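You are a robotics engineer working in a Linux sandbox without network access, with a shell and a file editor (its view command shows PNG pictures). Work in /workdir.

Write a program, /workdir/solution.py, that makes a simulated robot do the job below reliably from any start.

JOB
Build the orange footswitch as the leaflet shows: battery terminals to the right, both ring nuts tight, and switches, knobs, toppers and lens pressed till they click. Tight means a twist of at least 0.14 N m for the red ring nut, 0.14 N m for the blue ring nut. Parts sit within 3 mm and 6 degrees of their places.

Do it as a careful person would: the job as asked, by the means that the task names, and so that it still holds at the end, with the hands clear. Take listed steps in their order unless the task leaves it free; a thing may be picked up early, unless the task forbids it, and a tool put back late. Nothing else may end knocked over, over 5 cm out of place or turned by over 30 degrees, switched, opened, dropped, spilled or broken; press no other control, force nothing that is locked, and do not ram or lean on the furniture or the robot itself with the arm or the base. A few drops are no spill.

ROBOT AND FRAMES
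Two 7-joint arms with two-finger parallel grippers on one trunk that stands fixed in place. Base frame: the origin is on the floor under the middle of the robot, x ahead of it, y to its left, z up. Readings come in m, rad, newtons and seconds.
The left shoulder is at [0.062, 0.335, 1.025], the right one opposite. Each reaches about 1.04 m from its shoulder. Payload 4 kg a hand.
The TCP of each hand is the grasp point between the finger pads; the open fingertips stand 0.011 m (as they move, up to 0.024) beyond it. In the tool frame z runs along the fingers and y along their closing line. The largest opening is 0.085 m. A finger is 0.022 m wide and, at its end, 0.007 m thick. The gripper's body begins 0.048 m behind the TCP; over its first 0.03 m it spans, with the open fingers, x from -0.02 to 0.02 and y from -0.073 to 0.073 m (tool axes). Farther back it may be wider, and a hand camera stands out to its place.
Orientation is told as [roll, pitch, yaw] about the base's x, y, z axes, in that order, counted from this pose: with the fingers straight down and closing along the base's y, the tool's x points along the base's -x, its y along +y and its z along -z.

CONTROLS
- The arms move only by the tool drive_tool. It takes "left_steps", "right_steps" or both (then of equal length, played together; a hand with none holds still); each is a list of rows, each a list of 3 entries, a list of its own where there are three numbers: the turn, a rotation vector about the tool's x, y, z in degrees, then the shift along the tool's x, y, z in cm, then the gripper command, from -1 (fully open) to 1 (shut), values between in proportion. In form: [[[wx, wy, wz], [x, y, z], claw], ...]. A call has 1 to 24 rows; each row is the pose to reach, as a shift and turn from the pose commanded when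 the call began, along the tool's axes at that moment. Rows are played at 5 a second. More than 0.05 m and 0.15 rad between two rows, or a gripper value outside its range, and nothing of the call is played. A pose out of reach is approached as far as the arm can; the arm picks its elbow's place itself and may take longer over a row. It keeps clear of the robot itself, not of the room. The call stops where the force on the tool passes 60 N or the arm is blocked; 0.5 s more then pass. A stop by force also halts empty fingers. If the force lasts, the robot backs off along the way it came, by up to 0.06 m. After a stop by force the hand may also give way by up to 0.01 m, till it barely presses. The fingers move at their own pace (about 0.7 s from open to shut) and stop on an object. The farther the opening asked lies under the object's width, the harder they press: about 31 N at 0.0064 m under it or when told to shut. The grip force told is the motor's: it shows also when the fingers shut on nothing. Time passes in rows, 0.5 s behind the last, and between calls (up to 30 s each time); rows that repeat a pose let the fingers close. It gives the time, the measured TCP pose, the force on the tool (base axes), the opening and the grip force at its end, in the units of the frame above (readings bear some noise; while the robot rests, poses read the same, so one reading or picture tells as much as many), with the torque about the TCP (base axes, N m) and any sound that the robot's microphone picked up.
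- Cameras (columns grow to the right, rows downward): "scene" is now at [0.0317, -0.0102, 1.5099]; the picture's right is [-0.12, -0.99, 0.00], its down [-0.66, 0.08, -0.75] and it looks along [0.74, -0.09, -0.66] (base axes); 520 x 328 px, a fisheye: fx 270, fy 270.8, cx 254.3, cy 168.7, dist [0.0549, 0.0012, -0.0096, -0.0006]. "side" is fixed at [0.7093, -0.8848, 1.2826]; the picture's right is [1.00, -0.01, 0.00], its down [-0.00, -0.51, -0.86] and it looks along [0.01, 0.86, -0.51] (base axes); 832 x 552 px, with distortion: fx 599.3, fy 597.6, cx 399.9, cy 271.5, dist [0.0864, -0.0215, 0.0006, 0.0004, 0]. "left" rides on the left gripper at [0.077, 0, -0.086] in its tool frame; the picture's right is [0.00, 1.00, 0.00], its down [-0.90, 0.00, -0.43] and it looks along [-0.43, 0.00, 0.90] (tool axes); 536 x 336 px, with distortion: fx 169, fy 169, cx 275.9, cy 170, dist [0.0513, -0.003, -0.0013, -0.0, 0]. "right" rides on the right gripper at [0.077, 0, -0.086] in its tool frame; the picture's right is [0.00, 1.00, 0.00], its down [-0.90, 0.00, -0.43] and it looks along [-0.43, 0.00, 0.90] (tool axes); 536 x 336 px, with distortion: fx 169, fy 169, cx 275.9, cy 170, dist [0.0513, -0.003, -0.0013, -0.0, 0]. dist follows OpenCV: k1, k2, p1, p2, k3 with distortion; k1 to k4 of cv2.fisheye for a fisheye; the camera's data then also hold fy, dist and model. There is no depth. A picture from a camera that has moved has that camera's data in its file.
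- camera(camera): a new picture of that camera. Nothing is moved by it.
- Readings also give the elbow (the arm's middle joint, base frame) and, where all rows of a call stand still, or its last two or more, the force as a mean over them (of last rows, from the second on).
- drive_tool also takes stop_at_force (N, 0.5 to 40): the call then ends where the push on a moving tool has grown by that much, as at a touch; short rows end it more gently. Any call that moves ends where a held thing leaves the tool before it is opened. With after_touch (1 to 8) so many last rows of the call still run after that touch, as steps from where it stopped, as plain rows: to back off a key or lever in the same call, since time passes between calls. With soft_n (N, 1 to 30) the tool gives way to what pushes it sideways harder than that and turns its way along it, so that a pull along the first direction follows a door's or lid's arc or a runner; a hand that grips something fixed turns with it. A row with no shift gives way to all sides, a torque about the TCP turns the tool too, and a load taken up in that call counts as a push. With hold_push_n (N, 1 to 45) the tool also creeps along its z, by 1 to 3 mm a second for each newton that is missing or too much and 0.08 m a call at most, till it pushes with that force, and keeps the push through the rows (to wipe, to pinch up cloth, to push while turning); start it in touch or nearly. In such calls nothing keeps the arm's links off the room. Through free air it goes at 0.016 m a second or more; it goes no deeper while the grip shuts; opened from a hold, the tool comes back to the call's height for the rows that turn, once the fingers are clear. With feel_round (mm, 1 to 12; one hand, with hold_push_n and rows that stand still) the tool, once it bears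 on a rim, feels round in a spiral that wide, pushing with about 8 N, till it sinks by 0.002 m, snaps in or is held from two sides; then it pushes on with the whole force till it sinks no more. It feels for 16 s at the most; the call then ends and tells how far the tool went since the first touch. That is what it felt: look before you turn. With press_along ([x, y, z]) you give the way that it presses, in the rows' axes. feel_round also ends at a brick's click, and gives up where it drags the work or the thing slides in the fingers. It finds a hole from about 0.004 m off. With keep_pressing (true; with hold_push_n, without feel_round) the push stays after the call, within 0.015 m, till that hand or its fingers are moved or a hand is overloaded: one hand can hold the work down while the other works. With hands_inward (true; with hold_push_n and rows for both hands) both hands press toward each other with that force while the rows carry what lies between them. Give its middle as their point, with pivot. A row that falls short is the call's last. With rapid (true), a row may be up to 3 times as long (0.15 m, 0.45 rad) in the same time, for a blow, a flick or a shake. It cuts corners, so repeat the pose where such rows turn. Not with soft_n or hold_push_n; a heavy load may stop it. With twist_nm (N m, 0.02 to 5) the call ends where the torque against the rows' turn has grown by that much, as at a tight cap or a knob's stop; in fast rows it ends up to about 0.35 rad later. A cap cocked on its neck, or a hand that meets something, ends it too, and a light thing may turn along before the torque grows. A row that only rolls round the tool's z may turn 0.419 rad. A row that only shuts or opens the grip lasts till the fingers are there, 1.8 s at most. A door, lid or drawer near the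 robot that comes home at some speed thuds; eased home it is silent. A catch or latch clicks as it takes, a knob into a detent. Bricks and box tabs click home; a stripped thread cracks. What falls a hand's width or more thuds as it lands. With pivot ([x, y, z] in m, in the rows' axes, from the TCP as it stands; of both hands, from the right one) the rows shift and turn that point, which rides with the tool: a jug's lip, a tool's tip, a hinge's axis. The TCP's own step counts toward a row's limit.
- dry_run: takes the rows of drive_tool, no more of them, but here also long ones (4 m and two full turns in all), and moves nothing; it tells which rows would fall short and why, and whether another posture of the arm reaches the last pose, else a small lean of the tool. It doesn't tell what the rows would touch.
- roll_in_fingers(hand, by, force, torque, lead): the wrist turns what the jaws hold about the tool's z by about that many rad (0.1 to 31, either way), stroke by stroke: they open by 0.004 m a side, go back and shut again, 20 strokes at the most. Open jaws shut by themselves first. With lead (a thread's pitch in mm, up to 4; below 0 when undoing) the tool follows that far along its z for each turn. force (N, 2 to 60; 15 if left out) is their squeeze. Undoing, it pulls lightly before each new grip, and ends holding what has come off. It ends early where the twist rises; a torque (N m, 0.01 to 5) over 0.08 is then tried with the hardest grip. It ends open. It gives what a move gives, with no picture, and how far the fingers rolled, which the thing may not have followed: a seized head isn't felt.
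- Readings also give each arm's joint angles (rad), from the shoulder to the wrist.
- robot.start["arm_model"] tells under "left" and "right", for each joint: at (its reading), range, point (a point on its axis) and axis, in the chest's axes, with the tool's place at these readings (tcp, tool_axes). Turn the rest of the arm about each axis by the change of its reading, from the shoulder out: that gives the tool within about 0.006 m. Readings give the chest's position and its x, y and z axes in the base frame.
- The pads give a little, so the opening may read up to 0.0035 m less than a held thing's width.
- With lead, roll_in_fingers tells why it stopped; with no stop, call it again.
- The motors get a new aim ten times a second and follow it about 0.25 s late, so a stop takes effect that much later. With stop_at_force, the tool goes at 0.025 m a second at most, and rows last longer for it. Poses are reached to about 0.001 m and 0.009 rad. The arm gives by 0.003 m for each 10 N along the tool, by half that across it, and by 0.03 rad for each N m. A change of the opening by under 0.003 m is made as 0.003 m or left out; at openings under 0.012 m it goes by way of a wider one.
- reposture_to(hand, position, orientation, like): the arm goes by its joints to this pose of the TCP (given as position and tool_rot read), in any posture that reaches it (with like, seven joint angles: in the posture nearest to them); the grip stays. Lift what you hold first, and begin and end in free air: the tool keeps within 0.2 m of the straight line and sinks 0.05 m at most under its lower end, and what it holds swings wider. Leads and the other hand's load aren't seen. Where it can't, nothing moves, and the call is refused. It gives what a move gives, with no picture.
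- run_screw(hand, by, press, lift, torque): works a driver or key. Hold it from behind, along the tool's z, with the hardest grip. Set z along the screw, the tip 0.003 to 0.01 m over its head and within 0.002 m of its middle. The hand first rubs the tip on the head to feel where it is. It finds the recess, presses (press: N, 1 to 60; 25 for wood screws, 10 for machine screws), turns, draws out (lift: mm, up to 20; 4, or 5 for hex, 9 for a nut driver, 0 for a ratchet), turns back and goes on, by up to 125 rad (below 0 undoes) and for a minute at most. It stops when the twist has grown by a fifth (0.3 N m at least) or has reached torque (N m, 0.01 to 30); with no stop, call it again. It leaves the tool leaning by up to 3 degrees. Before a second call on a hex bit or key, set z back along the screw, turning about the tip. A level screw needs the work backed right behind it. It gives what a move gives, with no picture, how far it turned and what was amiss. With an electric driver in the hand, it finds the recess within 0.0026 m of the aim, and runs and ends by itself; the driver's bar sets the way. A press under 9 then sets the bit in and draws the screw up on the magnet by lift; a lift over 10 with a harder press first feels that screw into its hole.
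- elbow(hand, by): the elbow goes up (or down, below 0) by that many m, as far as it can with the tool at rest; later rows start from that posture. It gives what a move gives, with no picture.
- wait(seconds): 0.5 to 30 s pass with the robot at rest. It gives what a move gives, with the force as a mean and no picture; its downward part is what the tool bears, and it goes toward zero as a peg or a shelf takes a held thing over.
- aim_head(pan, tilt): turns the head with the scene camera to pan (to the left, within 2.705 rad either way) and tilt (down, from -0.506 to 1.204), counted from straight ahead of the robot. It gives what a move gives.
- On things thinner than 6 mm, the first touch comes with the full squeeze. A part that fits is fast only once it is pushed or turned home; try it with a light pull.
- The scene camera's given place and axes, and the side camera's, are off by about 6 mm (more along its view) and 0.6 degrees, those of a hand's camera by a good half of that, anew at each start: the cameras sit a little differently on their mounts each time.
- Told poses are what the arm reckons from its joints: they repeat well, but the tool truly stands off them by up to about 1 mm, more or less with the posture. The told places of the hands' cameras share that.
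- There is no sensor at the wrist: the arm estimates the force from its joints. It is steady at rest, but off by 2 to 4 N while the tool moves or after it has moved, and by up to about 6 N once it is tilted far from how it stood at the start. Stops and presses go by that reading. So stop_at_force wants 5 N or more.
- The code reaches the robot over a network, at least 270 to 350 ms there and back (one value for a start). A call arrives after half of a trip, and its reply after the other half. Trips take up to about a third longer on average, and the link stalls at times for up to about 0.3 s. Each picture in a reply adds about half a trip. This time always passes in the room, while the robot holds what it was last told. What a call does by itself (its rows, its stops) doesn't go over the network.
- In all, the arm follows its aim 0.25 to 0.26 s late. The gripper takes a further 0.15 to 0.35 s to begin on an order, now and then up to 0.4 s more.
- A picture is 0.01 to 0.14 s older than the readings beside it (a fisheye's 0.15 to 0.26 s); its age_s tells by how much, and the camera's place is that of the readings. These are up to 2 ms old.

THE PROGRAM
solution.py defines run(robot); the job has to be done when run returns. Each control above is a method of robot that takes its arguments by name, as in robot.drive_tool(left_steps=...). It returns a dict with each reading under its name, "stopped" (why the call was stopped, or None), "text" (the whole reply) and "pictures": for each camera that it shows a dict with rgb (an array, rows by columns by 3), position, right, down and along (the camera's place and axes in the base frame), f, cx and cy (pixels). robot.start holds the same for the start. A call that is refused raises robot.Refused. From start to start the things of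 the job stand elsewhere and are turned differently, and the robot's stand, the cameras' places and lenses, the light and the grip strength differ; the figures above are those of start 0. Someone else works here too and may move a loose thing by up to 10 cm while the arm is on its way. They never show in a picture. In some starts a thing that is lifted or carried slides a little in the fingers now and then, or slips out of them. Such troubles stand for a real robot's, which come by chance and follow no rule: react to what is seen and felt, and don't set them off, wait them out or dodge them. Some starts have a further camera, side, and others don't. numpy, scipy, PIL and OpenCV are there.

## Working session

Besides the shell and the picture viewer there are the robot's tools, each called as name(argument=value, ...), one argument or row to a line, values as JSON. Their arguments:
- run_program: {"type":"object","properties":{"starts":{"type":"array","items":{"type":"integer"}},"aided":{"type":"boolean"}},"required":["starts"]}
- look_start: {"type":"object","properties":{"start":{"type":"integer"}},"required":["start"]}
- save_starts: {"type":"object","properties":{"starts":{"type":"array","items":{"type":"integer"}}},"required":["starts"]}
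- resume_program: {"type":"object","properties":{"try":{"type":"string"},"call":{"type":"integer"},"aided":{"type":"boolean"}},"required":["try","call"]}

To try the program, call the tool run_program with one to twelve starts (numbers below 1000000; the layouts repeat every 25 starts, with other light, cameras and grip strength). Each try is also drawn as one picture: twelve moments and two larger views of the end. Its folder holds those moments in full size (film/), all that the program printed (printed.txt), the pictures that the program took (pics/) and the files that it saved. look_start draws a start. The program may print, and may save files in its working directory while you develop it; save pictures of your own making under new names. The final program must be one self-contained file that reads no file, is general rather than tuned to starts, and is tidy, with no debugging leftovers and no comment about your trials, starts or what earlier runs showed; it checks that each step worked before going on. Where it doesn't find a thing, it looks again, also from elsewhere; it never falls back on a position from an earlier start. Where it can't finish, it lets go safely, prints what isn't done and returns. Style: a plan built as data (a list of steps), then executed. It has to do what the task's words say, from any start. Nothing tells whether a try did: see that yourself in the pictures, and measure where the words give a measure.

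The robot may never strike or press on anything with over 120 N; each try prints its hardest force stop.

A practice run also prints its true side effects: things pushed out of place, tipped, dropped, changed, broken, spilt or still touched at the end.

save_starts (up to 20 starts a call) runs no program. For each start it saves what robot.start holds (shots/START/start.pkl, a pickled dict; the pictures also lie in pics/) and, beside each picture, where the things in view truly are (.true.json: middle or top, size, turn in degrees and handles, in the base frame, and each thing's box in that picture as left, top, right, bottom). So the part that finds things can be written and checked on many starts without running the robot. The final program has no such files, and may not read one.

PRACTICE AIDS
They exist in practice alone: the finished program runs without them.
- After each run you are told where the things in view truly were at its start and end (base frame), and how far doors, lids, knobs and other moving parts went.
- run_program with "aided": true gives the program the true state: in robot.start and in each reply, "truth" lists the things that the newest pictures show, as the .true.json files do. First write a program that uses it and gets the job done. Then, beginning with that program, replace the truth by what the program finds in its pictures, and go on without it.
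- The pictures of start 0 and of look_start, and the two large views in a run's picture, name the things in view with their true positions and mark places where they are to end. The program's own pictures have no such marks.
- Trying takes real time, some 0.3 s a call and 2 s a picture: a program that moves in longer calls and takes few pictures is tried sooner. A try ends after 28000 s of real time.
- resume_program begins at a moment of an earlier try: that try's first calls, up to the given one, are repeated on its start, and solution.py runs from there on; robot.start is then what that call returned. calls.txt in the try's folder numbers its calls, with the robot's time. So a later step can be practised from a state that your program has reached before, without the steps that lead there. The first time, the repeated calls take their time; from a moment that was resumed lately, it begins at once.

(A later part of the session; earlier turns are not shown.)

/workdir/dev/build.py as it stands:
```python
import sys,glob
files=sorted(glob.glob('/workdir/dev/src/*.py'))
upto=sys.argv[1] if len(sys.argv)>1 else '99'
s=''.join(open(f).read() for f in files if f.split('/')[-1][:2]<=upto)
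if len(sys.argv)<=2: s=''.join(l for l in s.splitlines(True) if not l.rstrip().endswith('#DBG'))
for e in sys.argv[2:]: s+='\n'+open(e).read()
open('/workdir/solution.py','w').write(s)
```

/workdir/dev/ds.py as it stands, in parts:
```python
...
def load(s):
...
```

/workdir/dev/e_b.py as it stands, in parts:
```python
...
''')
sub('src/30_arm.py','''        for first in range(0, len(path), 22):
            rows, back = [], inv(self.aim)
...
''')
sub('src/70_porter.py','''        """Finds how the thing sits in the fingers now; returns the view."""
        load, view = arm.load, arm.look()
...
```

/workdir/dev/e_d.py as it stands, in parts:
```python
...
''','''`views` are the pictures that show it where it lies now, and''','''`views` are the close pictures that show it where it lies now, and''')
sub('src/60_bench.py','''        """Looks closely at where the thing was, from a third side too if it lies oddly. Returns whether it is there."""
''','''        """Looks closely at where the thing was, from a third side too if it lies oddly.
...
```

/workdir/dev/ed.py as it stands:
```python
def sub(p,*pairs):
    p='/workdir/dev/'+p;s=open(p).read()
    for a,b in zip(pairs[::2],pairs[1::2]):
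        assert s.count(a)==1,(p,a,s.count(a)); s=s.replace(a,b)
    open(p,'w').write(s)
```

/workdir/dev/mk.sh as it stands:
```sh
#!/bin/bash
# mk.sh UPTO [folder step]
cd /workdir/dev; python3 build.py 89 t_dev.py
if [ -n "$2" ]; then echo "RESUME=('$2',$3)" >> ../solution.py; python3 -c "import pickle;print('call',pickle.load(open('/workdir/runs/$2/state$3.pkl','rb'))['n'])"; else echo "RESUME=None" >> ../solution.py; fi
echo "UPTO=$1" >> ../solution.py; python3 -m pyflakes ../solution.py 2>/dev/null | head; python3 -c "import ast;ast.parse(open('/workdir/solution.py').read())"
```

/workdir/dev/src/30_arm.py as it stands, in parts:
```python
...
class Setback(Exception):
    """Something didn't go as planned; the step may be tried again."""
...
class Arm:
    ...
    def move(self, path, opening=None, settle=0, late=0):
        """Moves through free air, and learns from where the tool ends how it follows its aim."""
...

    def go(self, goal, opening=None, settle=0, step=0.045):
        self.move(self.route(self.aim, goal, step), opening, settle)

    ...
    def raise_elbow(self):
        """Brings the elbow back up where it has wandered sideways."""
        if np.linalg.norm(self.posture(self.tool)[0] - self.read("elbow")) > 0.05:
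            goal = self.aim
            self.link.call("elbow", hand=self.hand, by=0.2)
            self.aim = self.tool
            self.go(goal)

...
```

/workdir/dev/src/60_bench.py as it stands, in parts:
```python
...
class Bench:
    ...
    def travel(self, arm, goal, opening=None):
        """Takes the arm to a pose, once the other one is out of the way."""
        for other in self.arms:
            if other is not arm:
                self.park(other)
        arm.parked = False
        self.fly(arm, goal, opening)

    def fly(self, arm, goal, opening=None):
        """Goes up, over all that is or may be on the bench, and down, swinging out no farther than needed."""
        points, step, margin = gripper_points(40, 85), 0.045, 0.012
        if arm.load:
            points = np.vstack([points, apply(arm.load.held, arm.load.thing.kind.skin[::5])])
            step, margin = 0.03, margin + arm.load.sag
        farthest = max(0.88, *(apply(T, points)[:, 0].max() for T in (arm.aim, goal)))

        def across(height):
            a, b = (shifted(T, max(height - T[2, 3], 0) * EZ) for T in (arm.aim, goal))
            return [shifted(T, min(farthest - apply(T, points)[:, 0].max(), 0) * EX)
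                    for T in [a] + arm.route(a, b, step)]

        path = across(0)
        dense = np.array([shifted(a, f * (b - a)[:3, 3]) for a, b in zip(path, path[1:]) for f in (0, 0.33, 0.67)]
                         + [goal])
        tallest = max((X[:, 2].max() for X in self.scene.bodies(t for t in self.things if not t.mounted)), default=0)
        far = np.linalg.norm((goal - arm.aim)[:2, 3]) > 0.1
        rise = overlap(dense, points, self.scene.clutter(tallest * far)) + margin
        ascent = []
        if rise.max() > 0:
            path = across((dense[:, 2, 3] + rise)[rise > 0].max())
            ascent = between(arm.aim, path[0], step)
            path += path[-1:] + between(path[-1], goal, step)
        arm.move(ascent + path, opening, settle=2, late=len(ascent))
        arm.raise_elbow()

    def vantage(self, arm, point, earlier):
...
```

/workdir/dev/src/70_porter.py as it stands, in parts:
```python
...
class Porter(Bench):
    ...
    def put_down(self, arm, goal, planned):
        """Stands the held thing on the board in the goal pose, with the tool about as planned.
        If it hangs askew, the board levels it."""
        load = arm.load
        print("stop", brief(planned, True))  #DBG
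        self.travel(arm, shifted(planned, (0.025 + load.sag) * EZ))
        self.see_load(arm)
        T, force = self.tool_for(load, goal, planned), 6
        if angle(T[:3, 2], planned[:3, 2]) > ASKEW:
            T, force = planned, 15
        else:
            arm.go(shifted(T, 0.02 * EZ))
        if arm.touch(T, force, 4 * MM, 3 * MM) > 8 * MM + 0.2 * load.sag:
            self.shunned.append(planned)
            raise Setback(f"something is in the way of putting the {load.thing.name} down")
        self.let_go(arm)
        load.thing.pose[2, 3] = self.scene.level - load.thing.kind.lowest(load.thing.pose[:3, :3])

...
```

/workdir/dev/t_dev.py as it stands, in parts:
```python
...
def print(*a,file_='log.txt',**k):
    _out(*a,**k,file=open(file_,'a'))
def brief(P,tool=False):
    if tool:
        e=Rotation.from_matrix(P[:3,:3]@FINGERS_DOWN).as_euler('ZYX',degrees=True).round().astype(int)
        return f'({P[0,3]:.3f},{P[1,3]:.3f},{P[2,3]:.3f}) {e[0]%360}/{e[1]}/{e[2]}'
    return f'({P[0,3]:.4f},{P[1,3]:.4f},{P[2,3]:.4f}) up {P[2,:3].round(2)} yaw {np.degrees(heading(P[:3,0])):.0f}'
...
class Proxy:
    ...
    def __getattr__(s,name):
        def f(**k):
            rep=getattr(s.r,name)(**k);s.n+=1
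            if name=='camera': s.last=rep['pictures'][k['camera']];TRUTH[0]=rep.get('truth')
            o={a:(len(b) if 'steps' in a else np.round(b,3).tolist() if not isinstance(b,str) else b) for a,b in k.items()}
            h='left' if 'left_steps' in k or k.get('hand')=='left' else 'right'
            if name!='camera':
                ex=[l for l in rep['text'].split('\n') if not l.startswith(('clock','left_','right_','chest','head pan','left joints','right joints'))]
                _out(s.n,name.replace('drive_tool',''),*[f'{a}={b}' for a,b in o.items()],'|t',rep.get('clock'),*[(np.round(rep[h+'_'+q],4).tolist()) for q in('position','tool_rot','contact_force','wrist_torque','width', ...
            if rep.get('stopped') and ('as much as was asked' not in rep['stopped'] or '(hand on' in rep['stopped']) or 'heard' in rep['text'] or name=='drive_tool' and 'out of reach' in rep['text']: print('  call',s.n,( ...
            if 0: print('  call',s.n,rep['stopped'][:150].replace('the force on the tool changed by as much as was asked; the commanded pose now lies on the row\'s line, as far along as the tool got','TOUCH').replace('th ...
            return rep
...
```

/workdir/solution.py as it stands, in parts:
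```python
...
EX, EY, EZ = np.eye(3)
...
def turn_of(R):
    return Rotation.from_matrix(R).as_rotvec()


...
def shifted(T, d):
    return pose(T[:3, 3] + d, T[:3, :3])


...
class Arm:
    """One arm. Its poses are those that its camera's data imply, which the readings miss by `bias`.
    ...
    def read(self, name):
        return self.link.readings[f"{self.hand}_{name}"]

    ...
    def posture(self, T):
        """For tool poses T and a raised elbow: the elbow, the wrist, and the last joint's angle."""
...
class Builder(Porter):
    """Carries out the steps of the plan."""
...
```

```bash
cd /workdir/runs; awk '/===== 1 /{f=1} /===== 2 /{f=0} f' 025_start7002/log.txt | grep -v "survey\|TRUE\|truth" | cut -c1-150 | head -40; grep -n -B5 -A2 "blocked" 025_start7002/replies.txt | cut -c1-260 | head -22
```

```text
===== 1 red switch call 86 clock 179.0 real 352 cpu 17
examine red switch 2 0.96 (0.7732,0.3280,0.7555) up [1. 0. 0.] yaw -15
plan cost 25.0 45.2 False
move left (0.763,0.331,0.775) 345/-24/0 False
hover 1.0 (0.7727,0.3281,0.7555) up [1. 0. 0.] yaw -16 [-0.5  0.2  0. ]
grip 21.3 [ 0.1 -0.  -0.3] [ 0.  -0.5  0. ]
stop (0.620,0.120,0.779) 90/66/0
  call 103 stopped in row 16 (left hand): the arm was blocked (upper arm on something outside); the commanded pose is now []
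Setback with the red switch: the left arm was stopped: stopped in row 16 (left hand): the arm was blocked (upper arm on something outside); the comman
examine red switch 2 0.96 (0.7708,0.3280,0.7555) up [1. 0. 0.] yaw -15
plan cost 25.0 45.1 False
move left (0.760,0.331,0.775) 345/-24/0 False
hover 0.96 (0.7708,0.3280,0.7555) up [1. 0. 0.] yaw -15 [ 0. -0.  0.]
grip 20.7 [-0.1  0.   0.1] [0.  0.4 0. ]
stop (0.620,0.120,0.779) 90/66/0
  call 153 stopped in row 12 (left hand): the arm was blocked; the commanded pose is now the measured one []
Setback with the red switch: the left arm was stopped: stopped in row 12 (left hand): the arm was blocked; the commanded pose is now the measured one
examine red switch 2 0.96 (0.7714,0.3277,0.7555) up [1. 0. 0.] yaw -15
plan cost 25.0 45.1 False
move left (0.761,0.331,0.775) 345/-24/0 False
hover 0.96 (0.7714,0.3278,0.7555) up [1. 0. 0.] yaw -15 [-0.1  0.   0. ]
grip 21.3 [-0.1 -0.  -0.2] [0. 0. 0.]
stop (0.620,0.120,0.779) 90/66/0
  call 201 stopped in row 12 (left hand): the arm was blocked (upper arm on something outside); the commanded pose is now []
Setback with the red switch: the left arm was stopped: stopped in row 12 (left hand): the arm was blocked (upper arm on something outside); the comman
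examine red switch 2 0.96 (0.7709,0.3279,0.7555) up [1. 0. 0.] yaw -15
plan cost 25.0 45.1 False
move left (0.760,0.331,0.775) 345/-24/0 False
hover 0.99 (0.7709,0.3279,0.7555) up [1. 0. 0.] yaw -15 [-0.  0.  0.]
grip 20.7 [ 0.2  0.  -0. ] [ 0.  -0.3  0. ]
stop (0.620,0.120,0.779) 90/66/0
  call 249 stopped in row 12 (left hand): the arm was blocked; the commanded pose is now the measured one []
Setback with the red switch: the left arm was stopped: stopped in row 12 (left hand): the arm was blocked; the commanded pose is now the measured one
examine red switch 2 0.96 (0.7707,0.3279,0.7555) up [1. 0. 0.] yaw -15
plan cost 25.0 45.1 False
move left (0.760,0.331,0.775) 345/-24/0 False
hover 0.96 (0.7707,0.3279,0.7555) up [1. 0. 0.] yaw -15 [-0. -0.  0.]
grip 21.3 [-0.1 -0.  -0.3] [0.  0.7 0. ]
stop (0.620,0.120,0.779) 90/66/0
  call 297 stopped in row 12 (left hand): the arm was blocked; the commanded pose is now the measured one []
98-98  left_steps=3 |t 215.2 [0.7614, 0.3308, 0.7996] [-0.005, -0.419, -0.27] [1.1, -1.8, -0.1] [0.17, 0.07, 0.07] 0.0255 0.1
99-99  left_steps=5 stop_at_force=10 |t 217.1 [0.7611, 0.331, 0.7746] [-0.005, -0.419, -0.27] [2.0, -0.1, 0.6] [-0.04, 0.29, 0.01] 0.0255 0.1
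100-100  left_steps=1 |t 218.6 [0.7616, 0.3311, 0.7755] [-0.005, -0.419, -0.27] [2.3, 1.1, 1.2] [-0.15, 0.32, -0.05] 0.0213 33.9
101-101  left_steps=3 stop_at_force=20 |t 220.0 [0.7611, 0.3313, 0.7896] [-0.005, -0.419, -0.272] [1.1, -1.0, -2.5] [-0.06, -0.06, -0.05] 0.0213 33.6
102-102  left_steps=22 |t 225.3 [0.6794, 0.2087, 0.8642] [0.77, -0.013, -2.843] [3.5, 2.3, -1.4] [-0.52, 0.11, -0.46] 0.0213 33.1
103:103  left_steps=18 |t 230.2 [0.6175, 0.1018, 0.8508] [0.009, 1.152, 1.572] [2.4, 2.0, -1.7] [-0.56, 0.13, -0.41] 0.0213 33.9 the left upper arm leant on something, up to 54 N hardest press of base, trunk or arm so far: 47 N stops so far: 1 stopped in row 1
104-104  left_steps=1 |t 231.4 [0.6174, 0.1019, 0.8508] [0.011, 1.152, 1.572] [2.5, 1.6, -1.7] [-0.54, 0.13, -0.42] 0.0213 34.3 hardest press of base, trunk or arm so far: 47 N stops so far: 1
105-105  left_steps=22 |t 236.7 [0.7104, 0.2494, 0.8641] [0.449, -0.384, -1.929] [1.7, -1.5, -2.6] [-0.15, -0.18, -0.09] 0.0213 33.7 hardest press of base, trunk or arm so far: 47 N stops so far: 1
--
148-148  left_steps=3 |t 346.6 [0.7595, 0.3311, 0.7999] [0.004, -0.417, -0.263] [2.1, 0.4, 1.5] [-0.11, 0.24, 0.01] 0.026 0.1 hardest press of base, trunk or arm so far: 47 N stops so far: 1
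149-149  left_steps=5 stop_at_force=10 |t 348.5 [0.7592, 0.3314, 0.7754] [0.002, -0.417, -0.263] [2.0, -1.3, 1.1] [0.1, 0.28, 0.18] 0.026 0.0 hardest press of base, trunk or arm so far: 47 N stops so far: 1
150-150  left_steps=1 |t 350.1 [0.7593, 0.3316, 0.7752] [0.004, -0.415, -0.258] [1.7, -1.4, 0.9] [0.15, 0.22, 0.2] 0.0207 34.0 hardest press of base, trunk or arm so far: 47 N stops so far: 1
151-151  left_steps=3 stop_at_force=20 |t 351.6 [0.7595, 0.3312, 0.7902] [0.004, -0.415, -0.258] [1.2, -0.1, 0.0] [-0.07, 0.17, 0.11] 0.0207 33.2 hardest press of base, trunk or arm so far: 47 N stops so far: 1
152-152  left_steps=22 |t 357.1 [0.6796, 0.2086, 0.8654] [0.757, -0.018, -2.834] [3.0, 0.2, -1.5] [-0.32, 0.27, -0.33] 0.0207 33.5 hardest press of base, trunk or arm so far: 47 N stops so far: 1
153:153  left_steps=18 |t 361.1 [0.6349, 0.1242, 0.8676] [0.599, 0.923, 2.337] [3.4, 1.4, -2.6] [-0.6, 0.17, -0.59] 0.0207 33.6 the left upper arm leant on something, up to 39 N hardest press of base, trunk or arm so far: 47 N stops so far: 2 stopped in row 12
154-154  left_steps=1 |t 362.2 [0.6348, 0.1242, 0.8677] [0.6, 0.923, 2.337] [3.2, 1.5, -2.5] [-0.6, 0.16, -0.57] 0.0207 34.4 hardest press of base, trunk or arm so far: 47 N stops so far: 2
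155-155  left_steps=22 |t 367.5 [0.7238, 0.2716, 0.8668] [0.286, -0.428, -1.464] [0.3, 0.0, 0.1] [-0.15, -0.07, -0.02] 0.0207 34.0 hardest press of base, trunk or arm so far: 47 N stops so far: 2
--
196-196  left_steps=3 |t 471.7 [0.7601, 0.3309, 0.7998] [0.0, -0.42, -0.255] [2.0, -0.7, -1.0] [0.01, 0.14, -0.03] 0.0252 0.0 hardest press of base, trunk or arm so far: 47 N stops so far: 2
197-197  left_steps=5 stop_at_force=10 |t 473.6 [0.76, 0.3309, 0.7749] [0.0, -0.42, -0.253] [3.7, -0.1, 0.8] [-0.09, 0.39, -0.04] 0.0252 0.1 hardest press of base, trunk or arm so far: 47 N stops so far: 2
198-198  left_steps=1 |t 475.1 [0.76, 0.3308, 0.7753] [0.0, -0.42, -0.253] [3.7, 0.0, 1.0] [-0.1, 0.4, -0.04] 0.0213 34.7 hardest press of base, trunk or arm so far: 47 N stops so far: 2
199-199  left_steps=3 stop_at_force=20 |t 476.5 [0.7603, 0.3305, 0.7902] [0.001, -0.42, -0.255] [2.1, 1.1, -3.4] [-0.21, -0.05, 0.0] 0.0213 33.9 hardest press of base, trunk or arm so far: 47 N stops so far: 2
```

```bash
cd /workdir/runs; for s in 7001 7011; do grep -v "survey [^rc]\|survey red [rt]" 025_start$s/log.txt | grep -B9 -A10 "slipped" | cut -c1-170; echo; done; grep -B4 -A1 "left the tool" 025_start7001/replies.txt 025_start7011/replies.txt | cut -c1-250
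```

```text
===== 1 red switch call 82 clock 181.1 real 342 cpu 21
examine red switch 2 0.96 (0.7507,0.2580,0.7673) up [1. 0. 0.] yaw -115
   TRUE red stomp switch [0.9 2.4 0.3] tilt 90 90.0 yaw 65.0 -114.8 [0.757, 0.778]
plan cost 4.4 24.0 False
move left (0.754,0.269,0.786) 245/-24/7 False
hover 0.96 (0.7507,0.2580,0.7673) up [1. 0. 0.] yaw -115 [0. 0. 0.]
grip 21.1 [-7.1 -0.   0.1] [0.  0.6 0. ]
stop (0.608,0.047,0.778) 225/66/0
  call 95 stopped in row 5 (left hand): the held thing left the tool; the commanded pose is now the measured one []
Setback with the red switch: the red switch slipped in the fingers
  survey red switch (0.7355,0.2774,0.7673) up [1. 0. 0.] yaw -179
  survey card (0.6809,0.1104,0.7658) up [-0.  0.  1.] yaw -90
  survey cover (0.8583,-0.0044,0.7731) up [-0.09  0.    1.  ] yaw 4
examine red switch 2 0.95 (0.7365,0.2773,0.7673) up [ 1. -0.  0.] yaw -90
   TRUE red stomp switch [1.3 2.2 0.3] tilt 90 90.0 yaw 126.0 -90.0 [0.757, 0.778]
plan cost 0.3 29.9 False
move left (0.736,0.277,0.784) 217/0/0 False
hover 0.98 (0.7365,0.2773,0.7673) up [ 1. -0.  0.] yaw -90 [-0. -0.  0.]
grip 20.8 [ 0.2  0.  -0.2] [ 0.  -0.4  0. ]
stop (0.620,0.100,0.783) 45/0/0

examine card 2 0.8 (0.6810,0.2098,0.7662) up [-0.  0.  1.] yaw -90
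   TRUE circuit card [ 0.  -0.2  0.4] tilt 0 0.0 yaw -90.0 -90.2 [0.765, 0.797]
plan cost 0.2 30.5 False
plate [-0.9 -0.7] 0.26 0.93
mounted 0.73 0.74 [ 0.4 -0.  -0.2] [ 3.1 -0.3 -0.5]
   TRUE green battery [-0.8 -0.3 -0.1] tilt 0 0.0 yaw -90.0 -90.0 [0.761, 0.778]
move left (0.681,0.210,0.782) 270/0/0 (0.696,-0.000,0.798) 270/0/0
hover 0.84 (0.6810,0.2098,0.7662) up [-0.  0.  1.] yaw -90 [0. 0. 0.]
grip 44.1 [-0.3  0.  -0. ] [0.  0.3 0. ]
Setback with the card: the card slipped in the fingers
  survey card (0.6831,0.2092,0.7662) up [-0.  0.  1.] yaw -88
  survey cover (0.8867,-0.0199,0.7707) up [-0.    0.22  0.97] yaw 114
examine card 2 0.81 (0.6832,0.2096,0.7662) up [-0.  0.  1.] yaw -88
   TRUE circuit card [0.2 0.6 0.4] tilt 0 0.0 yaw -88.0 -88.2 [0.765, 0.797]
plan cost 0.2 30.5 False
plate [-0.1 -0. ] 0.03 0.93
mounted 0.74 0.77 [ 0.5 -0.7 -0.9] [ 3.4 -0.7  0. ]
   TRUE green battery [-0.9 -0.3 -0.1] tilt 0 0.0 yaw -90.0 -89.9 [0.761, 0.778]
move left (0.683,0.210,0.782) 272/0/0 (0.696,-0.000,0.798) 270/0/0
hover 0.86 (0.6832,0.2096,0.7662) up [-0.  0.  1.] yaw -88 [0. 0. 0.]

025_start7001/replies.txt-91  left_steps=3 |t 205.0 [0.7512, 0.2703, 0.809] [0.124, -0.417, -2.005] [-1.0, 0.7, 0.4] [0.1, -0.09, 0.08] 0.0347 0.0
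025_start7001/replies.txt-92  left_steps=5 stop_at_force=10 |t 206.8 [0.754, 0.2692, 0.7857] [0.124, -0.417, -2.005] [-1.3, 2.3, 1.0] [-0.2, 0.04, 0.14] 0.0347 0.0
025_start7001/replies.txt-93  left_steps=1 |t 208.4 [0.7542, 0.2693, 0.7863] [0.124, -0.417, -2.005] [-1.6, 2.1, 1.8] [-0.11, -0.06, 0.13] 0.0211 26.5
025_start7001/replies.txt-94  left_steps=3 stop_at_force=20 |t 209.8 [0.7529, 0.2691, 0.8008] [0.124, -0.417, -2.005] [-1.9, -0.1, -1.6] [0.07, -0.19, 0.01] 0.0211 27.1
025_start7001/replies.txt:95  left_steps=21 |t 211.8 [0.7513, 0.2659, 0.8605] [0.126, -0.405, -2.005] [0.1, 1.9, 0.0] [-0.1, 0.12, -0.07] 0.0 22.0 stopped in row 5 (left hand): the held thing left the tool; the commanded pose is now the measured one
025_start7001/replies.txt-96  left_steps=1 |t 212.8 [0.7514, 0.2659, 0.8605] [0.126, -0.405, -2.004] [-0.1, 1.8, -0.3] [-0.11, 0.08, -0.08] 0.0 21.9
```

```bash
cd /workdir/runs; grep -l "leant\|hardest press" */replies.txt | tr '\n' ' '; echo; grep -h -o "the [a-z ]* leant on [a-z ]*, up to [0-9]* N" */replies.txt | sort | uniq -c; grep -n "^9[0-9] \|^10[0-9] " 025_start7002/replies.txt | cut -c1-120 | tail -18; grep -c " elbow " 023*/replies.txt | tr '\n' ' '; sed -n 1,60p ../dev/kin.py
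```

```text
025_start7002/replies.txt 
      1 the left upper arm leant on something, up to 39 N
      1 the left upper arm leant on something, up to 41 N
      1 the left upper arm leant on something, up to 44 N
      1 the left upper arm leant on something, up to 54 N
      1 the left upper arm leant on something, up to 56 N
90:90  left_steps=22 |t 195.4 [0.774, 0.3245, 0.8524] [-0.003, 0.0, 2.386] [-0.6, 0.9, 0.4] [-0.16, -0.11, -0.1] 0.0848 
91:91  left_steps=9 |t 198.0 [0.7735, 0.3244, 0.7959] [-0.002, 0.0, 1.833] [2.3, 1.1, -0.2] [-0.24, 0.32, -0.11] 0.0848 
93:93  left_steps=22 |t 205.7 [0.7673, 0.3288, 0.8617] [0.256, 0.009, -1.883] [2.1, 0.3, 1.0] [-0.11, 0.24, 0.11] 0.0448
94:94  left_steps=17 |t 210.0 [0.7626, 0.3309, 0.8042] [0.002, -0.42, -0.267] [1.4, 0.1, -1.2] [-0.1, 0.08, -0.06] 0.044
95:95 elbow hand=left by=0.2 |t 212.1 [0.7629, 0.3309, 0.8046] [0.002, -0.42, -0.269] [1.7, -1.1, -1.7] [0.17, 0.04, -0.
96:96  left_steps=1 |t 213.2 [0.7628, 0.3308, 0.803] [0.002, -0.42, -0.267] [1.2, -0.8, -1.3] [0.11, 0.0, -0.03] 0.0448 
98:98  left_steps=3 |t 215.2 [0.7614, 0.3308, 0.7996] [-0.005, -0.419, -0.27] [1.1, -1.8, -0.1] [0.17, 0.07, 0.07] 0.025
99:99  left_steps=5 stop_at_force=10 |t 217.1 [0.7611, 0.331, 0.7746] [-0.005, -0.419, -0.27] [2.0, -0.1, 0.6] [-0.04, 0
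100:100  left_steps=1 |t 218.6 [0.7616, 0.3311, 0.7755] [-0.005, -0.419, -0.27] [2.3, 1.1, 1.2] [-0.15, 0.32, -0.05] 0.0
101:101  left_steps=3 stop_at_force=20 |t 220.0 [0.7611, 0.3313, 0.7896] [-0.005, -0.419, -0.272] [1.1, -1.0, -2.5] [-0.
102:102  left_steps=22 |t 225.3 [0.6794, 0.2087, 0.8642] [0.77, -0.013, -2.843] [3.5, 2.3, -1.4] [-0.52, 0.11, -0.46] 0.
103:103  left_steps=18 |t 230.2 [0.6175, 0.1018, 0.8508] [0.009, 1.152, 1.572] [2.4, 2.0, -1.7] [-0.56, 0.13, -0.41] 0.0
104:104  left_steps=1 |t 231.4 [0.6174, 0.1019, 0.8508] [0.011, 1.152, 1.572] [2.5, 1.6, -1.7] [-0.54, 0.13, -0.42] 0.02
105:105  left_steps=22 |t 236.7 [0.7104, 0.2494, 0.8641] [0.449, -0.384, -1.929] [1.7, -1.5, -2.6] [-0.15, -0.18, -0.09]
106:106  left_steps=16 |t 240.7 [0.7609, 0.3311, 0.8145] [-0.002, -0.419, -0.271] [2.1, -1.6, -3.2] [-0.1, -0.08, 0.08] 
107:107 elbow hand=left by=0.2 |t 242.5 [0.7611, 0.3311, 0.8148] [-0.002, -0.419, -0.271] [1.2, -0.7, -2.4] [-0.17, -0.1
108:108  left_steps=1 |t 243.6 [0.7609, 0.331, 0.8145] [-0.002, -0.419, -0.271] [1.2, -0.6, -2.6] [-0.18, -0.17, 0.06] 0
109:109  left_steps=18 stop_at_force=10 |t 248.1 [0.7616, 0.3306, 0.7755] [-0.003, -0.422, -0.271] [-0.5, -1.0, 4.1] [-0
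023_start1005/replies.txt:17 023_start110/replies.txt:22 023_start113/replies.txt:25 023_start117/replies.txt:20 023_start118/replies.txt:30 023_start121/replies.txt:25 023_start122/replies.txt:32 023_start123/replies.txt:16 023_start305/replies.txt:31 023_start330/replies.txt:60 023_start6030/replies.txt:17 023_start6056/replies.txt:23 import numpy as np
from scipy.spatial.transform import Rotation as Rot
R0=np.diag([-1.,1.,-1.])
class Kin:
    def __init__(s,m,chest):
        s.at=np.array(m['at']);s.pt=np.array(m['point'])+chest;s.ax=np.array(m['axis']);s.ax/=np.linalg.norm(s.ax,axis=1,keepdims=True)
        s.tcp=np.array(m['tcp'])+chest;s.R=np.array(m['tool_axes']).T;s.rng=np.array(m['range'])
    def fk(s,q):
        R=np.eye(3);t=np.zeros(3);P=[];A=[]
        for i in range(7):
            p=R@s.pt[i]+t;a=R@s.ax[i];P.append(p);A.append(a)
            Q=Rot.from_rotvec(a*(q[i]-s.at[i])).as_matrix();R=Q@R;t=Q@(t-p)+p
        return R@s.tcp+t,R@s.R,np.array(P),np.array(A)
    def track(s,q,p,R,n=30):
        q=np.array(q,float);p0,Rr,_,_=s.fk(q);w=Rot.from_matrix(R@Rr.T).as_rotvec()
        for k in range(n+3):
            f=min(1,(k+1)/n);pt=p0+(p-p0)*f;Rt=Rot.from_rotvec(w*f).as_matrix()@Rr
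            c,Rc,P,A=s.fk(q);J=np.r_[np.cross(A,c-P).T,A.T]
            e=np.r_[pt-c,Rot.from_matrix(Rt@Rc.T).as_rotvec()]
            q=q+J.T@np.linalg.solve(J@J.T+1e-4*np.eye(6),e)
        return q
```

```bash
cd /workdir/runs; ls 025_start7002/film 025_start7002/pics | head -30; python3 - <<'E'
import pickle
d=pickle.load(open('025_start7002/state1.pkl','rb'))
print({k:v for k,v in d['rd'].items() if k.startswith('left') or 'chest' in k})
print(d['rd']['arm_model']['left'])
E
```

```text
025_start7002/film:
00_0s.png
01_41s.png
02_68s.png
03_119s.png
04_176s.png
05_258s.png
06_337s.png
07_466s.png
08_645s.png
09_844s.png
10_940s.png
11_1092s.png

025_start7002/pics:
000_left.json
000_left.png
000_right.json
000_right.png
000_scene.json
000_scene.png
000_side.json
000_side.png
013_right.json
013_right.png
015_right.json
015_right.png
018_right.json
018_right.png
020_right.json
{'left_position': [0.6818, 0.3001, 0.8924], 'left_tool_rot': [0.002, 0.0, -3.14], 'left_contact_force': [0.7, 0.7, 1.4], 'left_wrist_torque': [-0.05, 0.03, 0.04], 'left_width': 0.0848, 'left_gripper_force': 0.1, 'left_joint angles': [0.154, 0.876, 0.255, 1.005, -0.206, 1.281, 0.068], 'left_elbow': [0.3808, 0.2859, 1.2928], 'chest position': [0.0, 0.0001, 1.0248], 'chest axes': [[1.0, 0.0, 0.0], [0.0, 1.0, 0.0], [0.0, 0.0, 1.0]], "left joints allow a turn about the tool's z of": [3.491, -3.491], 'left_mean force': [0.67, 0.68, 1.39], 'left hand out of reach, approached as far as the arm can': 'row 1'}
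{'at': [0.33528, 0.61069, -0.36704, 0.88017, 0.20874, 1.68058, 2.52444], 'range': [[-3.05433, 3.05433], [-2.19911, 2.19911], [-3.05433, 3.05433], [0.03491, 2.53073], [-3.05433, 3.05433], [-2.04204, 2.04204], [-3.05433, 3.05433]], 'point': [[0.06, 0.33, -0.1284], [0.0618, 0.3351, 0.0], [0.1778, 0.3014, 0.1724], [0.288, 0.2567, 0.346], [0.4532, 0.1318, 0.3701], [0.539, 0.0707, 0.3817], [0.5389, 0.0706, 0.2142]], 'axis': [[0.0, 0.0, -1.0], [0.329, 0.9443, 0.0], [0.5415, -0.1886, 0.8192], [0.5847, 0.7847, -0.2058], [0.8106, -0.5753, 0.1093], [0.5787, 0.8155, 0.0002], [-0.0001, 0.0003, -1.0]], 'slides': [False, False, False, False, False, False, False], 'tcp': [0.5389, 0.0707, 0.0722], 'tool_axes': [[-1.0, 0.0, 0.0001], [0.0, 1.0, 0.0003], [-0.0001, 0.0003, -1.0]]}
```

```bash
cd /workdir/dev; python3 - <<'E'
from ed import sub
sub('t_dev.py',"""'width','gripper_force')],*ex""","""'width','gripper_force','elbow','joint angles')],*ex""")
E
cat > /tmp/x.py <<'E'

_play=Arm.play
def play(self,path,opening=None,late=0,**o):
    if o or len(path)<6: return _play(self,path,opening,late,**o)
    for k in range(0,len(path),4):
        s=_play(self,path[k:k+4],opening,late-k)
        if self.hand=='left': print('   el',brief(self.tool,True),np.round(self.read('elbow'),3),self.posture(self.tool)[0].round(3),np.round(self.read('joint angles'),2))
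        if s: raise SystemExit
Arm.play=play
_pd=Builder.put_down
def pd(self,*a):
    _pd(self,*a);raise SystemExit
Builder.put_down=pd
_run=run
def run(robot):
    try:_run(robot)
    except SystemExit: pass
E
./mk.sh 2 025_start7002 1; cat /tmp/x.py >> ../solution.py
```

```text
call 86
```

resume_program(
  try="025_start7002",
  call=86,
)

```text
start 7002: the program ran to its end; ended at 274 s after 55 calls; force stops 0; side effects: none; picture: runs/026_start7002/film.png
truly, at the start (base frame, m): green battery middle [0.786, 0.255, 0.765], turned -90.0 degrees; nylon washer middle [0.786, -0.29, 0.766], turned -90.0 degrees; nylon washer middle [0.786, -0.37, 0.766], turned -90.0 degrees; circuit card middle [0.681, 0.11, 0.781], turned -90.0 degrees; orange cover middle [0.889, -0.094, 0.764], turned 85.0 degrees; red stomp switch middle [0.76, 0.332, 0.755], turned 73.0 degrees; red ring nut middle [0.678, -0.242, 0.761], turned -148.0 degrees; red switch topper middle [0.648, -0.317, 0.763], turned -33.0 degrees; blue stomp switch middle [0.579, 0.278, 0.767], turned -151.0 degrees; blue ring nut middle [0.698, -0.4, 0.761], turned 82.0 degrees; blue switch topper middle [0.627, -0.401, 0.763], turned 16.0 degrees; fluted knob middle [0.82, -0.465, 0.766], turned -131.0 degrees; fluted knob middle [0.775, -0.443, 0.766], turned 179.0 degrees; fluted knob middle [0.652, -0.474, 0.766], turned 72.0 degrees; yellow lens middle [0.549, -0.467, 0.763], turned 118.0 degrees; footswitch plate middle [0.696, -0.1, 0.772], turned -90.0 degrees
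truly, at the end (base frame, m): green battery middle [0.697, -0.1, 0.769], turned -90.0 degrees; nylon washer middle [0.786, -0.29, 0.766], turned -90.0 degrees; nylon washer middle [0.786, -0.37, 0.766], turned -90.0 degrees; circuit card middle [0.681, 0.11, 0.781], turned -90.0 degrees; orange cover middle [0.889, -0.094, 0.764], turned 85.0 degrees; red stomp switch middle [0.621, 0.1, 0.782], turned -179.0 degrees; red ring nut middle [0.678, -0.242, 0.761], turned -148.0 degrees; red switch topper middle [0.648, -0.317, 0.763], turned -33.0 degrees; blue stomp switch middle [0.579, 0.278, 0.767], turned -151.0 degrees; blue ring nut middle [0.698, -0.4, 0.761], turned 82.0 degrees; blue switch topper middle [0.627, -0.401, 0.763], turned 16.0 degrees; fluted knob middle [0.82, -0.465, 0.766], turned -131.0 degrees; fluted knob middle [0.775, -0.443, 0.766], turned 179.0 degrees; fluted knob middle [0.652, -0.474, 0.766], turned 72.0 degrees; yellow lens middle [0.549, -0.467, 0.763], turned 118.0 degrees; folded teal t-shirt middle [0.707, -0.683, 0.774], turned -89.0 degrees
```

```bash
cd /workdir/runs; cat 026_start7002/log.txt | cut -c1-150; grep -c leant 026_start7002/replies.txt
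```

```text
===== 1 red switch call 86 clock 179.4 real 0 cpu 1
   el (0.696,0.303,0.886) 195/0/0 [0.393 0.282 1.277] [0.394 0.316 1.281] [ 0.16  0.92  0.31  0.94 -0.26  1.32 -0.17]
   el (0.722,0.311,0.875) 225/0/0 [0.415 0.279 1.245] [0.415 0.32  1.251] [ 0.16  1.01  0.4   0.79 -0.35  1.38 -0.66]
   el (0.748,0.317,0.863) 255/0/0 [0.437 0.284 1.205] [0.437 0.323 1.212] [ 0.14  1.12  0.48  0.6  -0.43  1.48 -1.18]
   el (0.774,0.324,0.852) 285/0/0 [0.46  0.305 1.152] [0.46  0.326 1.155] [ 0.08  1.26  0.53  0.31 -0.5   1.61 -1.76]
   el (0.774,0.324,0.783) 285/0/0 [0.464 0.293 1.136] [0.464 0.326 1.143] [ 0.11  1.3   0.52  0.46 -0.5   1.44 -1.72]
   el (0.774,0.324,0.783) 285/0/0 [0.464 0.293 1.137] [0.464 0.326 1.143] [ 0.11  1.3   0.52  0.46 -0.5   1.44 -1.72]
   el (0.773,0.324,0.851) 277/0/0 [0.46  0.306 1.153] [0.46  0.327 1.156] [ 0.08  1.25  0.5   0.32 -0.48  1.61 -1.62]
   el (0.774,0.324,0.852) 246/0/0 [0.461 0.31  1.152] [0.461 0.327 1.153] [ 0.06  1.26  0.45  0.3  -0.43  1.61 -1.09]
   el (0.775,0.324,0.852) 215/0/0 [0.461 0.313 1.15 ] [0.461 0.327 1.151] [ 0.06  1.26  0.4   0.29 -0.38  1.62 -0.55]
   el (0.775,0.324,0.852) 183/0/0 [0.461 0.315 1.152] [0.461 0.326 1.151] [ 0.05  1.26  0.35  0.29 -0.33  1.61 -0.01]
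   el (0.774,0.325,0.852) 152/0/0 [0.46  0.314 1.154] [0.46  0.328 1.155] [ 0.05  1.25  0.38  0.3  -0.36  1.6   0.55]
   el (0.774,0.324,0.852) 121/0/0 [0.46  0.317 1.154] [0.46  0.327 1.155] [ 0.05  1.25  0.33  0.3  -0.31  1.6   1.08]
   el (0.775,0.324,0.825) 105/0/0 [0.46  0.314 1.154] [0.46  0.327 1.156] [ 0.05  1.25  0.3   0.39 -0.28  1.51  1.36]
   el (0.774,0.325,0.796) 105/0/0 [0.462 0.312 1.146] [0.463 0.327 1.147] [ 0.06  1.27  0.29  0.44 -0.28  1.45  1.37]
examine red switch 2 0.96 (0.7730,0.3279,0.7555) up [1. 0. 0.] yaw -16
plan cost 25.0 45.1 False
move left (0.762,0.331,0.775) 344/-24/0 False
   el (0.774,0.325,0.863) 113/1/-1 [0.455 0.317 1.17 ] [0.454 0.329 1.171] [ 0.05  1.21  0.29  0.36 -0.28  1.57  1.22]
   el (0.772,0.326,0.864) 145/4/-1 [0.439 0.306 1.205] [0.439 0.331 1.208] [ 0.08  1.12  0.34  0.57 -0.33  1.41  0.71]
   el (0.771,0.327,0.862) 177/7/2 [0.427 0.291 1.226] [0.425 0.335 1.234] [ 0.12  1.06  0.44  0.74 -0.45  1.28  0.24]
   el (0.770,0.328,0.863) 209/7/8 [0.418 0.28  1.241] [0.414 0.338 1.252] [ 0.16  1.02  0.51  0.86 -0.54  1.19 -0.24]
   el (0.768,0.329,0.863) 241/3/13 [0.408 0.263 1.252] [0.401 0.341 1.27 ] [ 0.21  0.99  0.61  0.99 -0.67  1.1  -0.69]
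   el (0.766,0.329,0.863) 272/-5/16 [0.401 0.251 1.258] [0.392 0.343 1.283] [ 0.25  0.97  0.68  1.08 -0.78  1.04 -1.15]
   el (0.764,0.330,0.863) 302/-16/13 [0.395 0.236 1.262] [0.382 0.347 1.295] [ 0.3   0.96  0.76  1.18 -0.93  0.99 -1.58]
   el (0.763,0.331,0.862) 335/-23/3 [0.39  0.225 1.264] [0.375 0.349 1.304] [ 0.33  0.96  0.82  1.27 -1.04  0.95 -2.04]
   el (0.762,0.331,0.803) 344/-24/0 [0.407 0.225 1.239] [0.394 0.352 1.28 ] [ 0.31  1.03  0.77  1.33 -1.17  0.84 -2.05]
   el (0.762,0.331,0.804) 344/-24/0 [0.406 0.225 1.24 ] [0.394 0.351 1.28 ] [ 0.31  1.02  0.77  1.33 -1.17  0.84 -2.05]
hover 0.99 (0.7727,0.3280,0.7555) up [1. 0. 0.] yaw -16 [-0.3  0.1  0. ]
grip 20.7 [-0.3  0.   0. ] [0.  0.7 0. ]
stop (0.620,0.119,0.779) 90/66/0
   el (0.762,0.331,0.864) 343/-24/0 [0.375 0.297 1.302] [0.371 0.349 1.308] [ 0.12  0.85  0.36  1.29 -0.63  0.72 -2.37]
   el (0.744,0.303,0.864) 310/-25/7 [0.369 0.342 1.31 ] [0.368 0.357 1.31 ] [-0.02  0.82  0.13  1.31 -0.58  0.74 -1.81]
   el (0.726,0.276,0.864) 275/-25/17 [0.366 0.385 1.308] [0.368 0.364 1.309] [-0.16  0.83 -0.09  1.34 -0.53  0.74 -1.26]
   el (0.707,0.248,0.864) 241/-20/29 [0.366 0.43  1.296] [0.372 0.371 1.304] [-0.3   0.87 -0.31  1.35 -0.47  0.76 -0.72]
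   el (0.689,0.221,0.863) 210/-9/40 [0.366 0.479 1.272] [0.378 0.376 1.297] [-0.44  0.95 -0.56  1.37 -0.36  0.75 -0.21]
   el (0.671,0.194,0.864) 185/9/46 [0.37  0.521 1.236] [0.387 0.379 1.285] [-0.53  1.05 -0.76  1.38 -0.25  0.76  0.28]
   el (0.653,0.167,0.864) 161/31/46 [0.376 0.557 1.186] [0.399 0.381 1.269] [-0.6   1.19 -0.96  1.38 -0.11  0.78  0.77]
   el (0.634,0.139,0.864) 132/54/33 [0.381 0.584 1.124] [0.412 0.379 1.251] [-0.65  1.35 -1.13  1.39  0.04  0.8   1.23]
   el (0.620,0.114,0.866) 89/65/-1 [0.386 0.592 1.075] [0.421 0.372 1.238] [-0.65  1.46 -1.26  1.38  0.16  0.83  1.57]
   el (0.620,0.116,0.812) 91/66/0 [0.39  0.591 1.035] [0.441 0.376 1.198] [-0.65  1.56 -1.23  1.36  0.19  0.81  1.64]
in hand 0.74 0.81 [ 0.4 -0.   1.3] [ 0.  -0.5 -0. ] 20.7 [1.19]
3
```

```bash
cd /workdir/dev; python3 - <<'E'
from ed import sub
sub('src/30_arm.py','''    def go(self, goal, opening=None, settle=0, step=0.045):
''','''    def sweep(self, path, opening, late):
        """A long move. Turning a leaning tool makes the elbow wander, so it is brought back up on the way."""
        done, wander = 0, 0.0
        self.raise_elbow()
        for n, (a, b) in enumerate(zip(path, path[1:-1]), 1):
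            wander += np.linalg.norm(turn_of(a[:3, :3].T @ b[:3, :3])) * np.hypot(*b[:2, 2])
            if wander > 0.5:
                self.move(path[done:n + 1], opening, late=late - done)
                self.raise_elbow()
                done, wander = n, 0.0
        self.move(path[done:], opening, settle=2, late=late - done)
        self.raise_elbow()

    def go(self, goal, opening=None, settle=0, step=0.045):
''')
sub('src/60_bench.py','''        arm.move(ascent + path, opening, settle=2, late=len(ascent))
        arm.raise_elbow()
''','''        arm.sweep(ascent + path, opening, len(ascent))
''')
sub('src/70_porter.py','''        self.travel(arm, shifted(planned, (0.025 + load.sag) * EZ))
''','''        self.shunned.append(planned)
        self.travel(arm, shifted(planned, (0.025 + load.sag) * EZ))
''','''            self.shunned.append(planned)
            raise Setback(f"something is in the way of putting the {load.thing.name} down")
''','''            raise Setback(f"something is in the way of putting the {load.thing.name} down")
        self.shunned.pop()
''')
sub('t_dev.py','''            if 0: print(''','''            if 'leant' in rep['text']: print('Setback LEANT',s.n,re.findall('.*leant.*',rep['text']))
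            if 0: print(''')
E
grep -n "def raise_elbow" -A9 src/30_arm.py; ./mk.sh 2 025_start7002 1; cat >> ../solution.py <<'E'
_pd=Builder.put_down
def pd(self,*a):
    _pd(self,*a)
Builder.put_down=pd
E
```

```text
218:    def raise_elbow(self):
219-        """Brings the elbow back up where it has wandered sideways."""
220-        if np.linalg.norm(self.posture(self.tool)[0] - self.read("elbow")) > 0.05:
221-            goal = self.aim
222-            self.link.call("elbow", hand=self.hand, by=0.2)
223-            self.aim = self.tool
224-            self.go(goal)
225-
226-    def look(self):
227-        view = View(self.link.call("camera", camera=self.hand)["pictures"][self.hand], self.camera, self.width)
call 86
```

resume_program(
  try="025_start7002",
  call=86,
)

```text
start 7002: the program ran to its end; ended at 315 s after 59 calls; force stops 0; side effects: none; picture: runs/027_start7002/film.png
truly, at the start (base frame, m): green battery middle [0.786, 0.255, 0.765], turned -90.0 degrees; nylon washer middle [0.786, -0.29, 0.766], turned -90.0 degrees; nylon washer middle [0.786, -0.37, 0.766], turned -90.0 degrees; circuit card middle [0.681, 0.11, 0.781], turned -90.0 degrees; orange cover middle [0.889, -0.094, 0.764], turned 85.0 degrees; red stomp switch middle [0.76, 0.332, 0.755], turned 73.0 degrees; red ring nut middle [0.678, -0.242, 0.761], turned -148.0 degrees; red switch topper middle [0.648, -0.317, 0.763], turned -33.0 degrees; blue stomp switch middle [0.579, 0.278, 0.767], turned -151.0 degrees; blue ring nut middle [0.698, -0.4, 0.761], turned 82.0 degrees; blue switch topper middle [0.627, -0.401, 0.763], turned 16.0 degrees; fluted knob middle [0.82, -0.465, 0.766], turned -131.0 degrees; fluted knob middle [0.775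, -0.443, 0.766], turned 179.0 degrees; fluted knob middle [0.652, -0.474, 0.766], turned 72.0 degrees; yellow lens middle [0.549, -0.467, 0.763], turned 118.0 degrees; footswitch plate middle [0.696, -0.1, 0.772], turned -90.0 degrees
truly, at the end (base frame, m): green battery middle [0.697, -0.1, 0.769], turned -90.0 degrees; nylon washer middle [0.786, -0.29, 0.766], turned -90.0 degrees; nylon washer middle [0.786, -0.37, 0.766], turned -90.0 degrees; circuit card middle [0.681, 0.11, 0.781], turned -90.0 degrees; orange cover middle [0.889, -0.094, 0.764], turned 85.0 degrees; red stomp switch middle [0.697, -0.032, 0.798], turned 90.0 degrees; red ring nut middle [0.678, -0.242, 0.761], turned -148.0 degrees; red switch topper middle [0.648, -0.317, 0.763], turned -33.0 degrees; blue stomp switch middle [0.579, 0.278, 0.767], turned -151.0 degrees; blue ring nut middle [0.698, -0.4, 0.761], turned 82.0 degrees; blue switch topper middle [0.627, -0.401, 0.763], turned 16.0 degrees; fluted knob middle [0.82, -0.465, 0.766], turned -131.0 degrees; fluted knob middle [0.775, -0.443, 0.766], turned 179.0 degrees; fluted knob middle [0.652, -0.474, 0.766], turned 72.0 degrees; yellow lens middle [0.549, -0.467, 0.763], turned 118.0 degrees; teal t-shirt middle [0.683, 0.441, 0.788], its own corners (two of the hem, then the upper outer ends) [[0.692, 0.347, 0.748], [0.665, 0.452, 0.747], [0.813, 0.361, 0.757], [0.624, 0.372, 0.746]], the middle of its top edge [0.716, 0.552, 0.75], 12% lying open
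done
```

```bash
cd /workdir/runs; cat 027_start7002/log.txt | cut -c1-150; python3 - <<'E'
import re
for l in open('/workdir/runs/027_start7002/replies.txt'):
    m=re.findall(r'\[[^\]]*\]',l)
    if '|t' in l and len(m)>=6: print(l.split('|')[0][:32],m[-2],end=' ; ')
E
```

```text
===== 1 red switch call 86 clock 179.4 real 0 cpu 0
examine red switch 2 0.95 (0.7723,0.3283,0.7555) up [1. 0. 0.] yaw -15
plan cost 23.9 44.1 False
move left (0.762,0.331,0.773) 345/-24/0 False
hover 0.97 (0.7722,0.3283,0.7555) up [1. 0. 0.] yaw -16 [-0.1  0.   0. ]
grip 21.3 [-0.1  0.  -0.3] [ 0.  -0.3  0. ]
stop (0.620,0.118,0.779) 90/66/0
in hand 0.88 0.88 [ 0.1 -0.   0.2] [ 0.  -0.6 -0. ] 21.3 [1.26]
examine red switch 2 0.96 (0.6204,0.1000,0.7675) up [-0.  0.  1.] yaw 1
plan cost 0.2 0.4 True
move right (0.620,0.100,0.788) 271/0/0 (0.696,-0.032,0.805) 180/0/0
hover 0.85 (0.6200,0.0995,0.7675) up [-0.  0.  1.] yaw -1 [-0.4 -0.5  0. ]
grip 21.3 [-0.3  0.  -0.1] [0.  0.2 0. ]
in hand 0.99 1.03 [ 0.1 -0.1 -0.4] [ 0.   2.5 -0. ] 21.3 [1.43]
plate [ 0.1 -0.1] -0.1 0.85
above [-0.3 -0.2 11.3] allowed 4.0 [-0.3 -1.3  1.6] False
touch [-0.3  0.3  1.7] allowed 4.0 [-0.8 -1.3  1.5] False
  call 141  ['heard: snap']
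push [-0.1  0.3  0.2] allowed 4.0 [-2.5 -2.   4.1] True
===== end call 145 clock 314.8 real 468 cpu 2 MB 177
87  right_steps=18  [0.3871, -0.412, 1.2761] ; 88  left_steps=21  [0.4651, 0.2939, 1.1348] ; 90  left_steps=22  [0.4603, 0.3159, 1.155] ; 91  left_steps=9  [0.4619, 0.3131, 1.148] ; 93  left_steps=22  [0.4049, 0.257, 1.2538] ; 94  left_steps=4  [0.398, 0.245, 1.2608] ; 95 elbow hand=left by=0.2  [0.3901, 0.3089, 1.285] ; 96  left_steps=1  [0.3901, 0.3081, 1.2851] ; 97  left_steps=14  [0.3979, 0.2881, 1.2719] ; 98 elbow hand=left by=0.2  [0.3959, 0.311, 1.2781] ; 99  left_steps=1  [0.3959, 0.311, 1.2781] ; 101  left_steps=3  [0.3969, 0.3131, 1.276] ; 102  left_steps=6 stop_at_force= [0.407, 0.321, 1.2631] ; 103  left_steps=1  [0.407, 0.3219, 1.2629] ; 104  left_steps=3 stop_at_force= [0.4021, 0.32, 1.2701] ; 105  left_steps=13  [0.3629, 0.4149, 1.304] ; 106  left_steps=8  [0.3649, 0.4959, 1.263] ; 107 elbow hand=left by=0.2  [0.369, 0.4381, 1.2889] ; 108  left_steps=1  [0.37, 0.44, 1.2879] ; 109  left_steps=7  [0.375, 0.504, 1.243] ; 110 elbow hand=left by=0.2  [0.3831, 0.445, 1.269] ; 111  left_steps=1  [0.3842, 0.443, 1.269] ; 112  left_steps=6  [0.3931, 0.489, 1.2269] ; 113 elbow hand=left by=0.2  [0.4069, 0.3869, 1.256] ; 114  left_steps=1  [0.4079, 0.389, 1.254] ; 115  left_steps=10  [0.4359, 0.4121, 1.195] ; 117  left_steps=1  [0.4411, 0.4158, 1.1799] ; 118  left_steps=9 stop_at_force= [0.4471, 0.4182, 1.166] ; 119  left_steps=1  [0.4471, 0.4182, 1.166] ; 120  left_steps=12 stop_at_force [0.428, 0.4171, 1.2091] ; 121  left_steps=7  [0.3859, 0.3329, 1.291] ; 122  left_steps=14  [0.3671, 0.1781, 1.2691] ; 124  left_steps=21  [0.3371, 0.1048, 1.2488] ; 125 elbow hand=left by=0.2  [0.357, 0.1632, 1.2721] ; 126  left_steps=1  [0.357, 0.1632, 1.2721] ; 128  left_steps=13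  [0.3798, 0.255, 1.2868] ; 129 elbow hand=left by=0.2  [0.38, 0.2699, 1.2911] ; 130  left_steps=1  [0.381, 0.2721, 1.2899] ; 131  right_steps=17  [0.3859, -0.108, 1.172] ; 133  right_steps=3  [0.3849, -0.108, 1.1739] ; 134  right_steps=11 stop_at_forc [0.39, -0.1061, 1.1589] ; 135  right_steps=1  [0.39, -0.1061, 1.1589] ; 136  right_steps=3 stop_at_force [0.3891, -0.1069, 1.1652] ; 137  right_steps=19  [0.414, -0.1719, 1.1871] ; 139  right_steps=2  [0.4282, -0.1691, 1.15] ; 140  right_steps=8 stop_at_force [0.4291, -0.1689, 1.146] ; 141  right_steps=11 stop_at_forc [0.428, -0.1689, 1.1491] ; 142  right_steps=2  [0.428, -0.1689, 1.1491] ; 143  right_steps=1  [0.427, -0.1691, 1.155] ; 144  right_steps=11 stop_at_forc [0.428, -0.1681, 1.1501] ; 145  right_steps=17  [0.384, -0.4289, 1.2751] ; 
```

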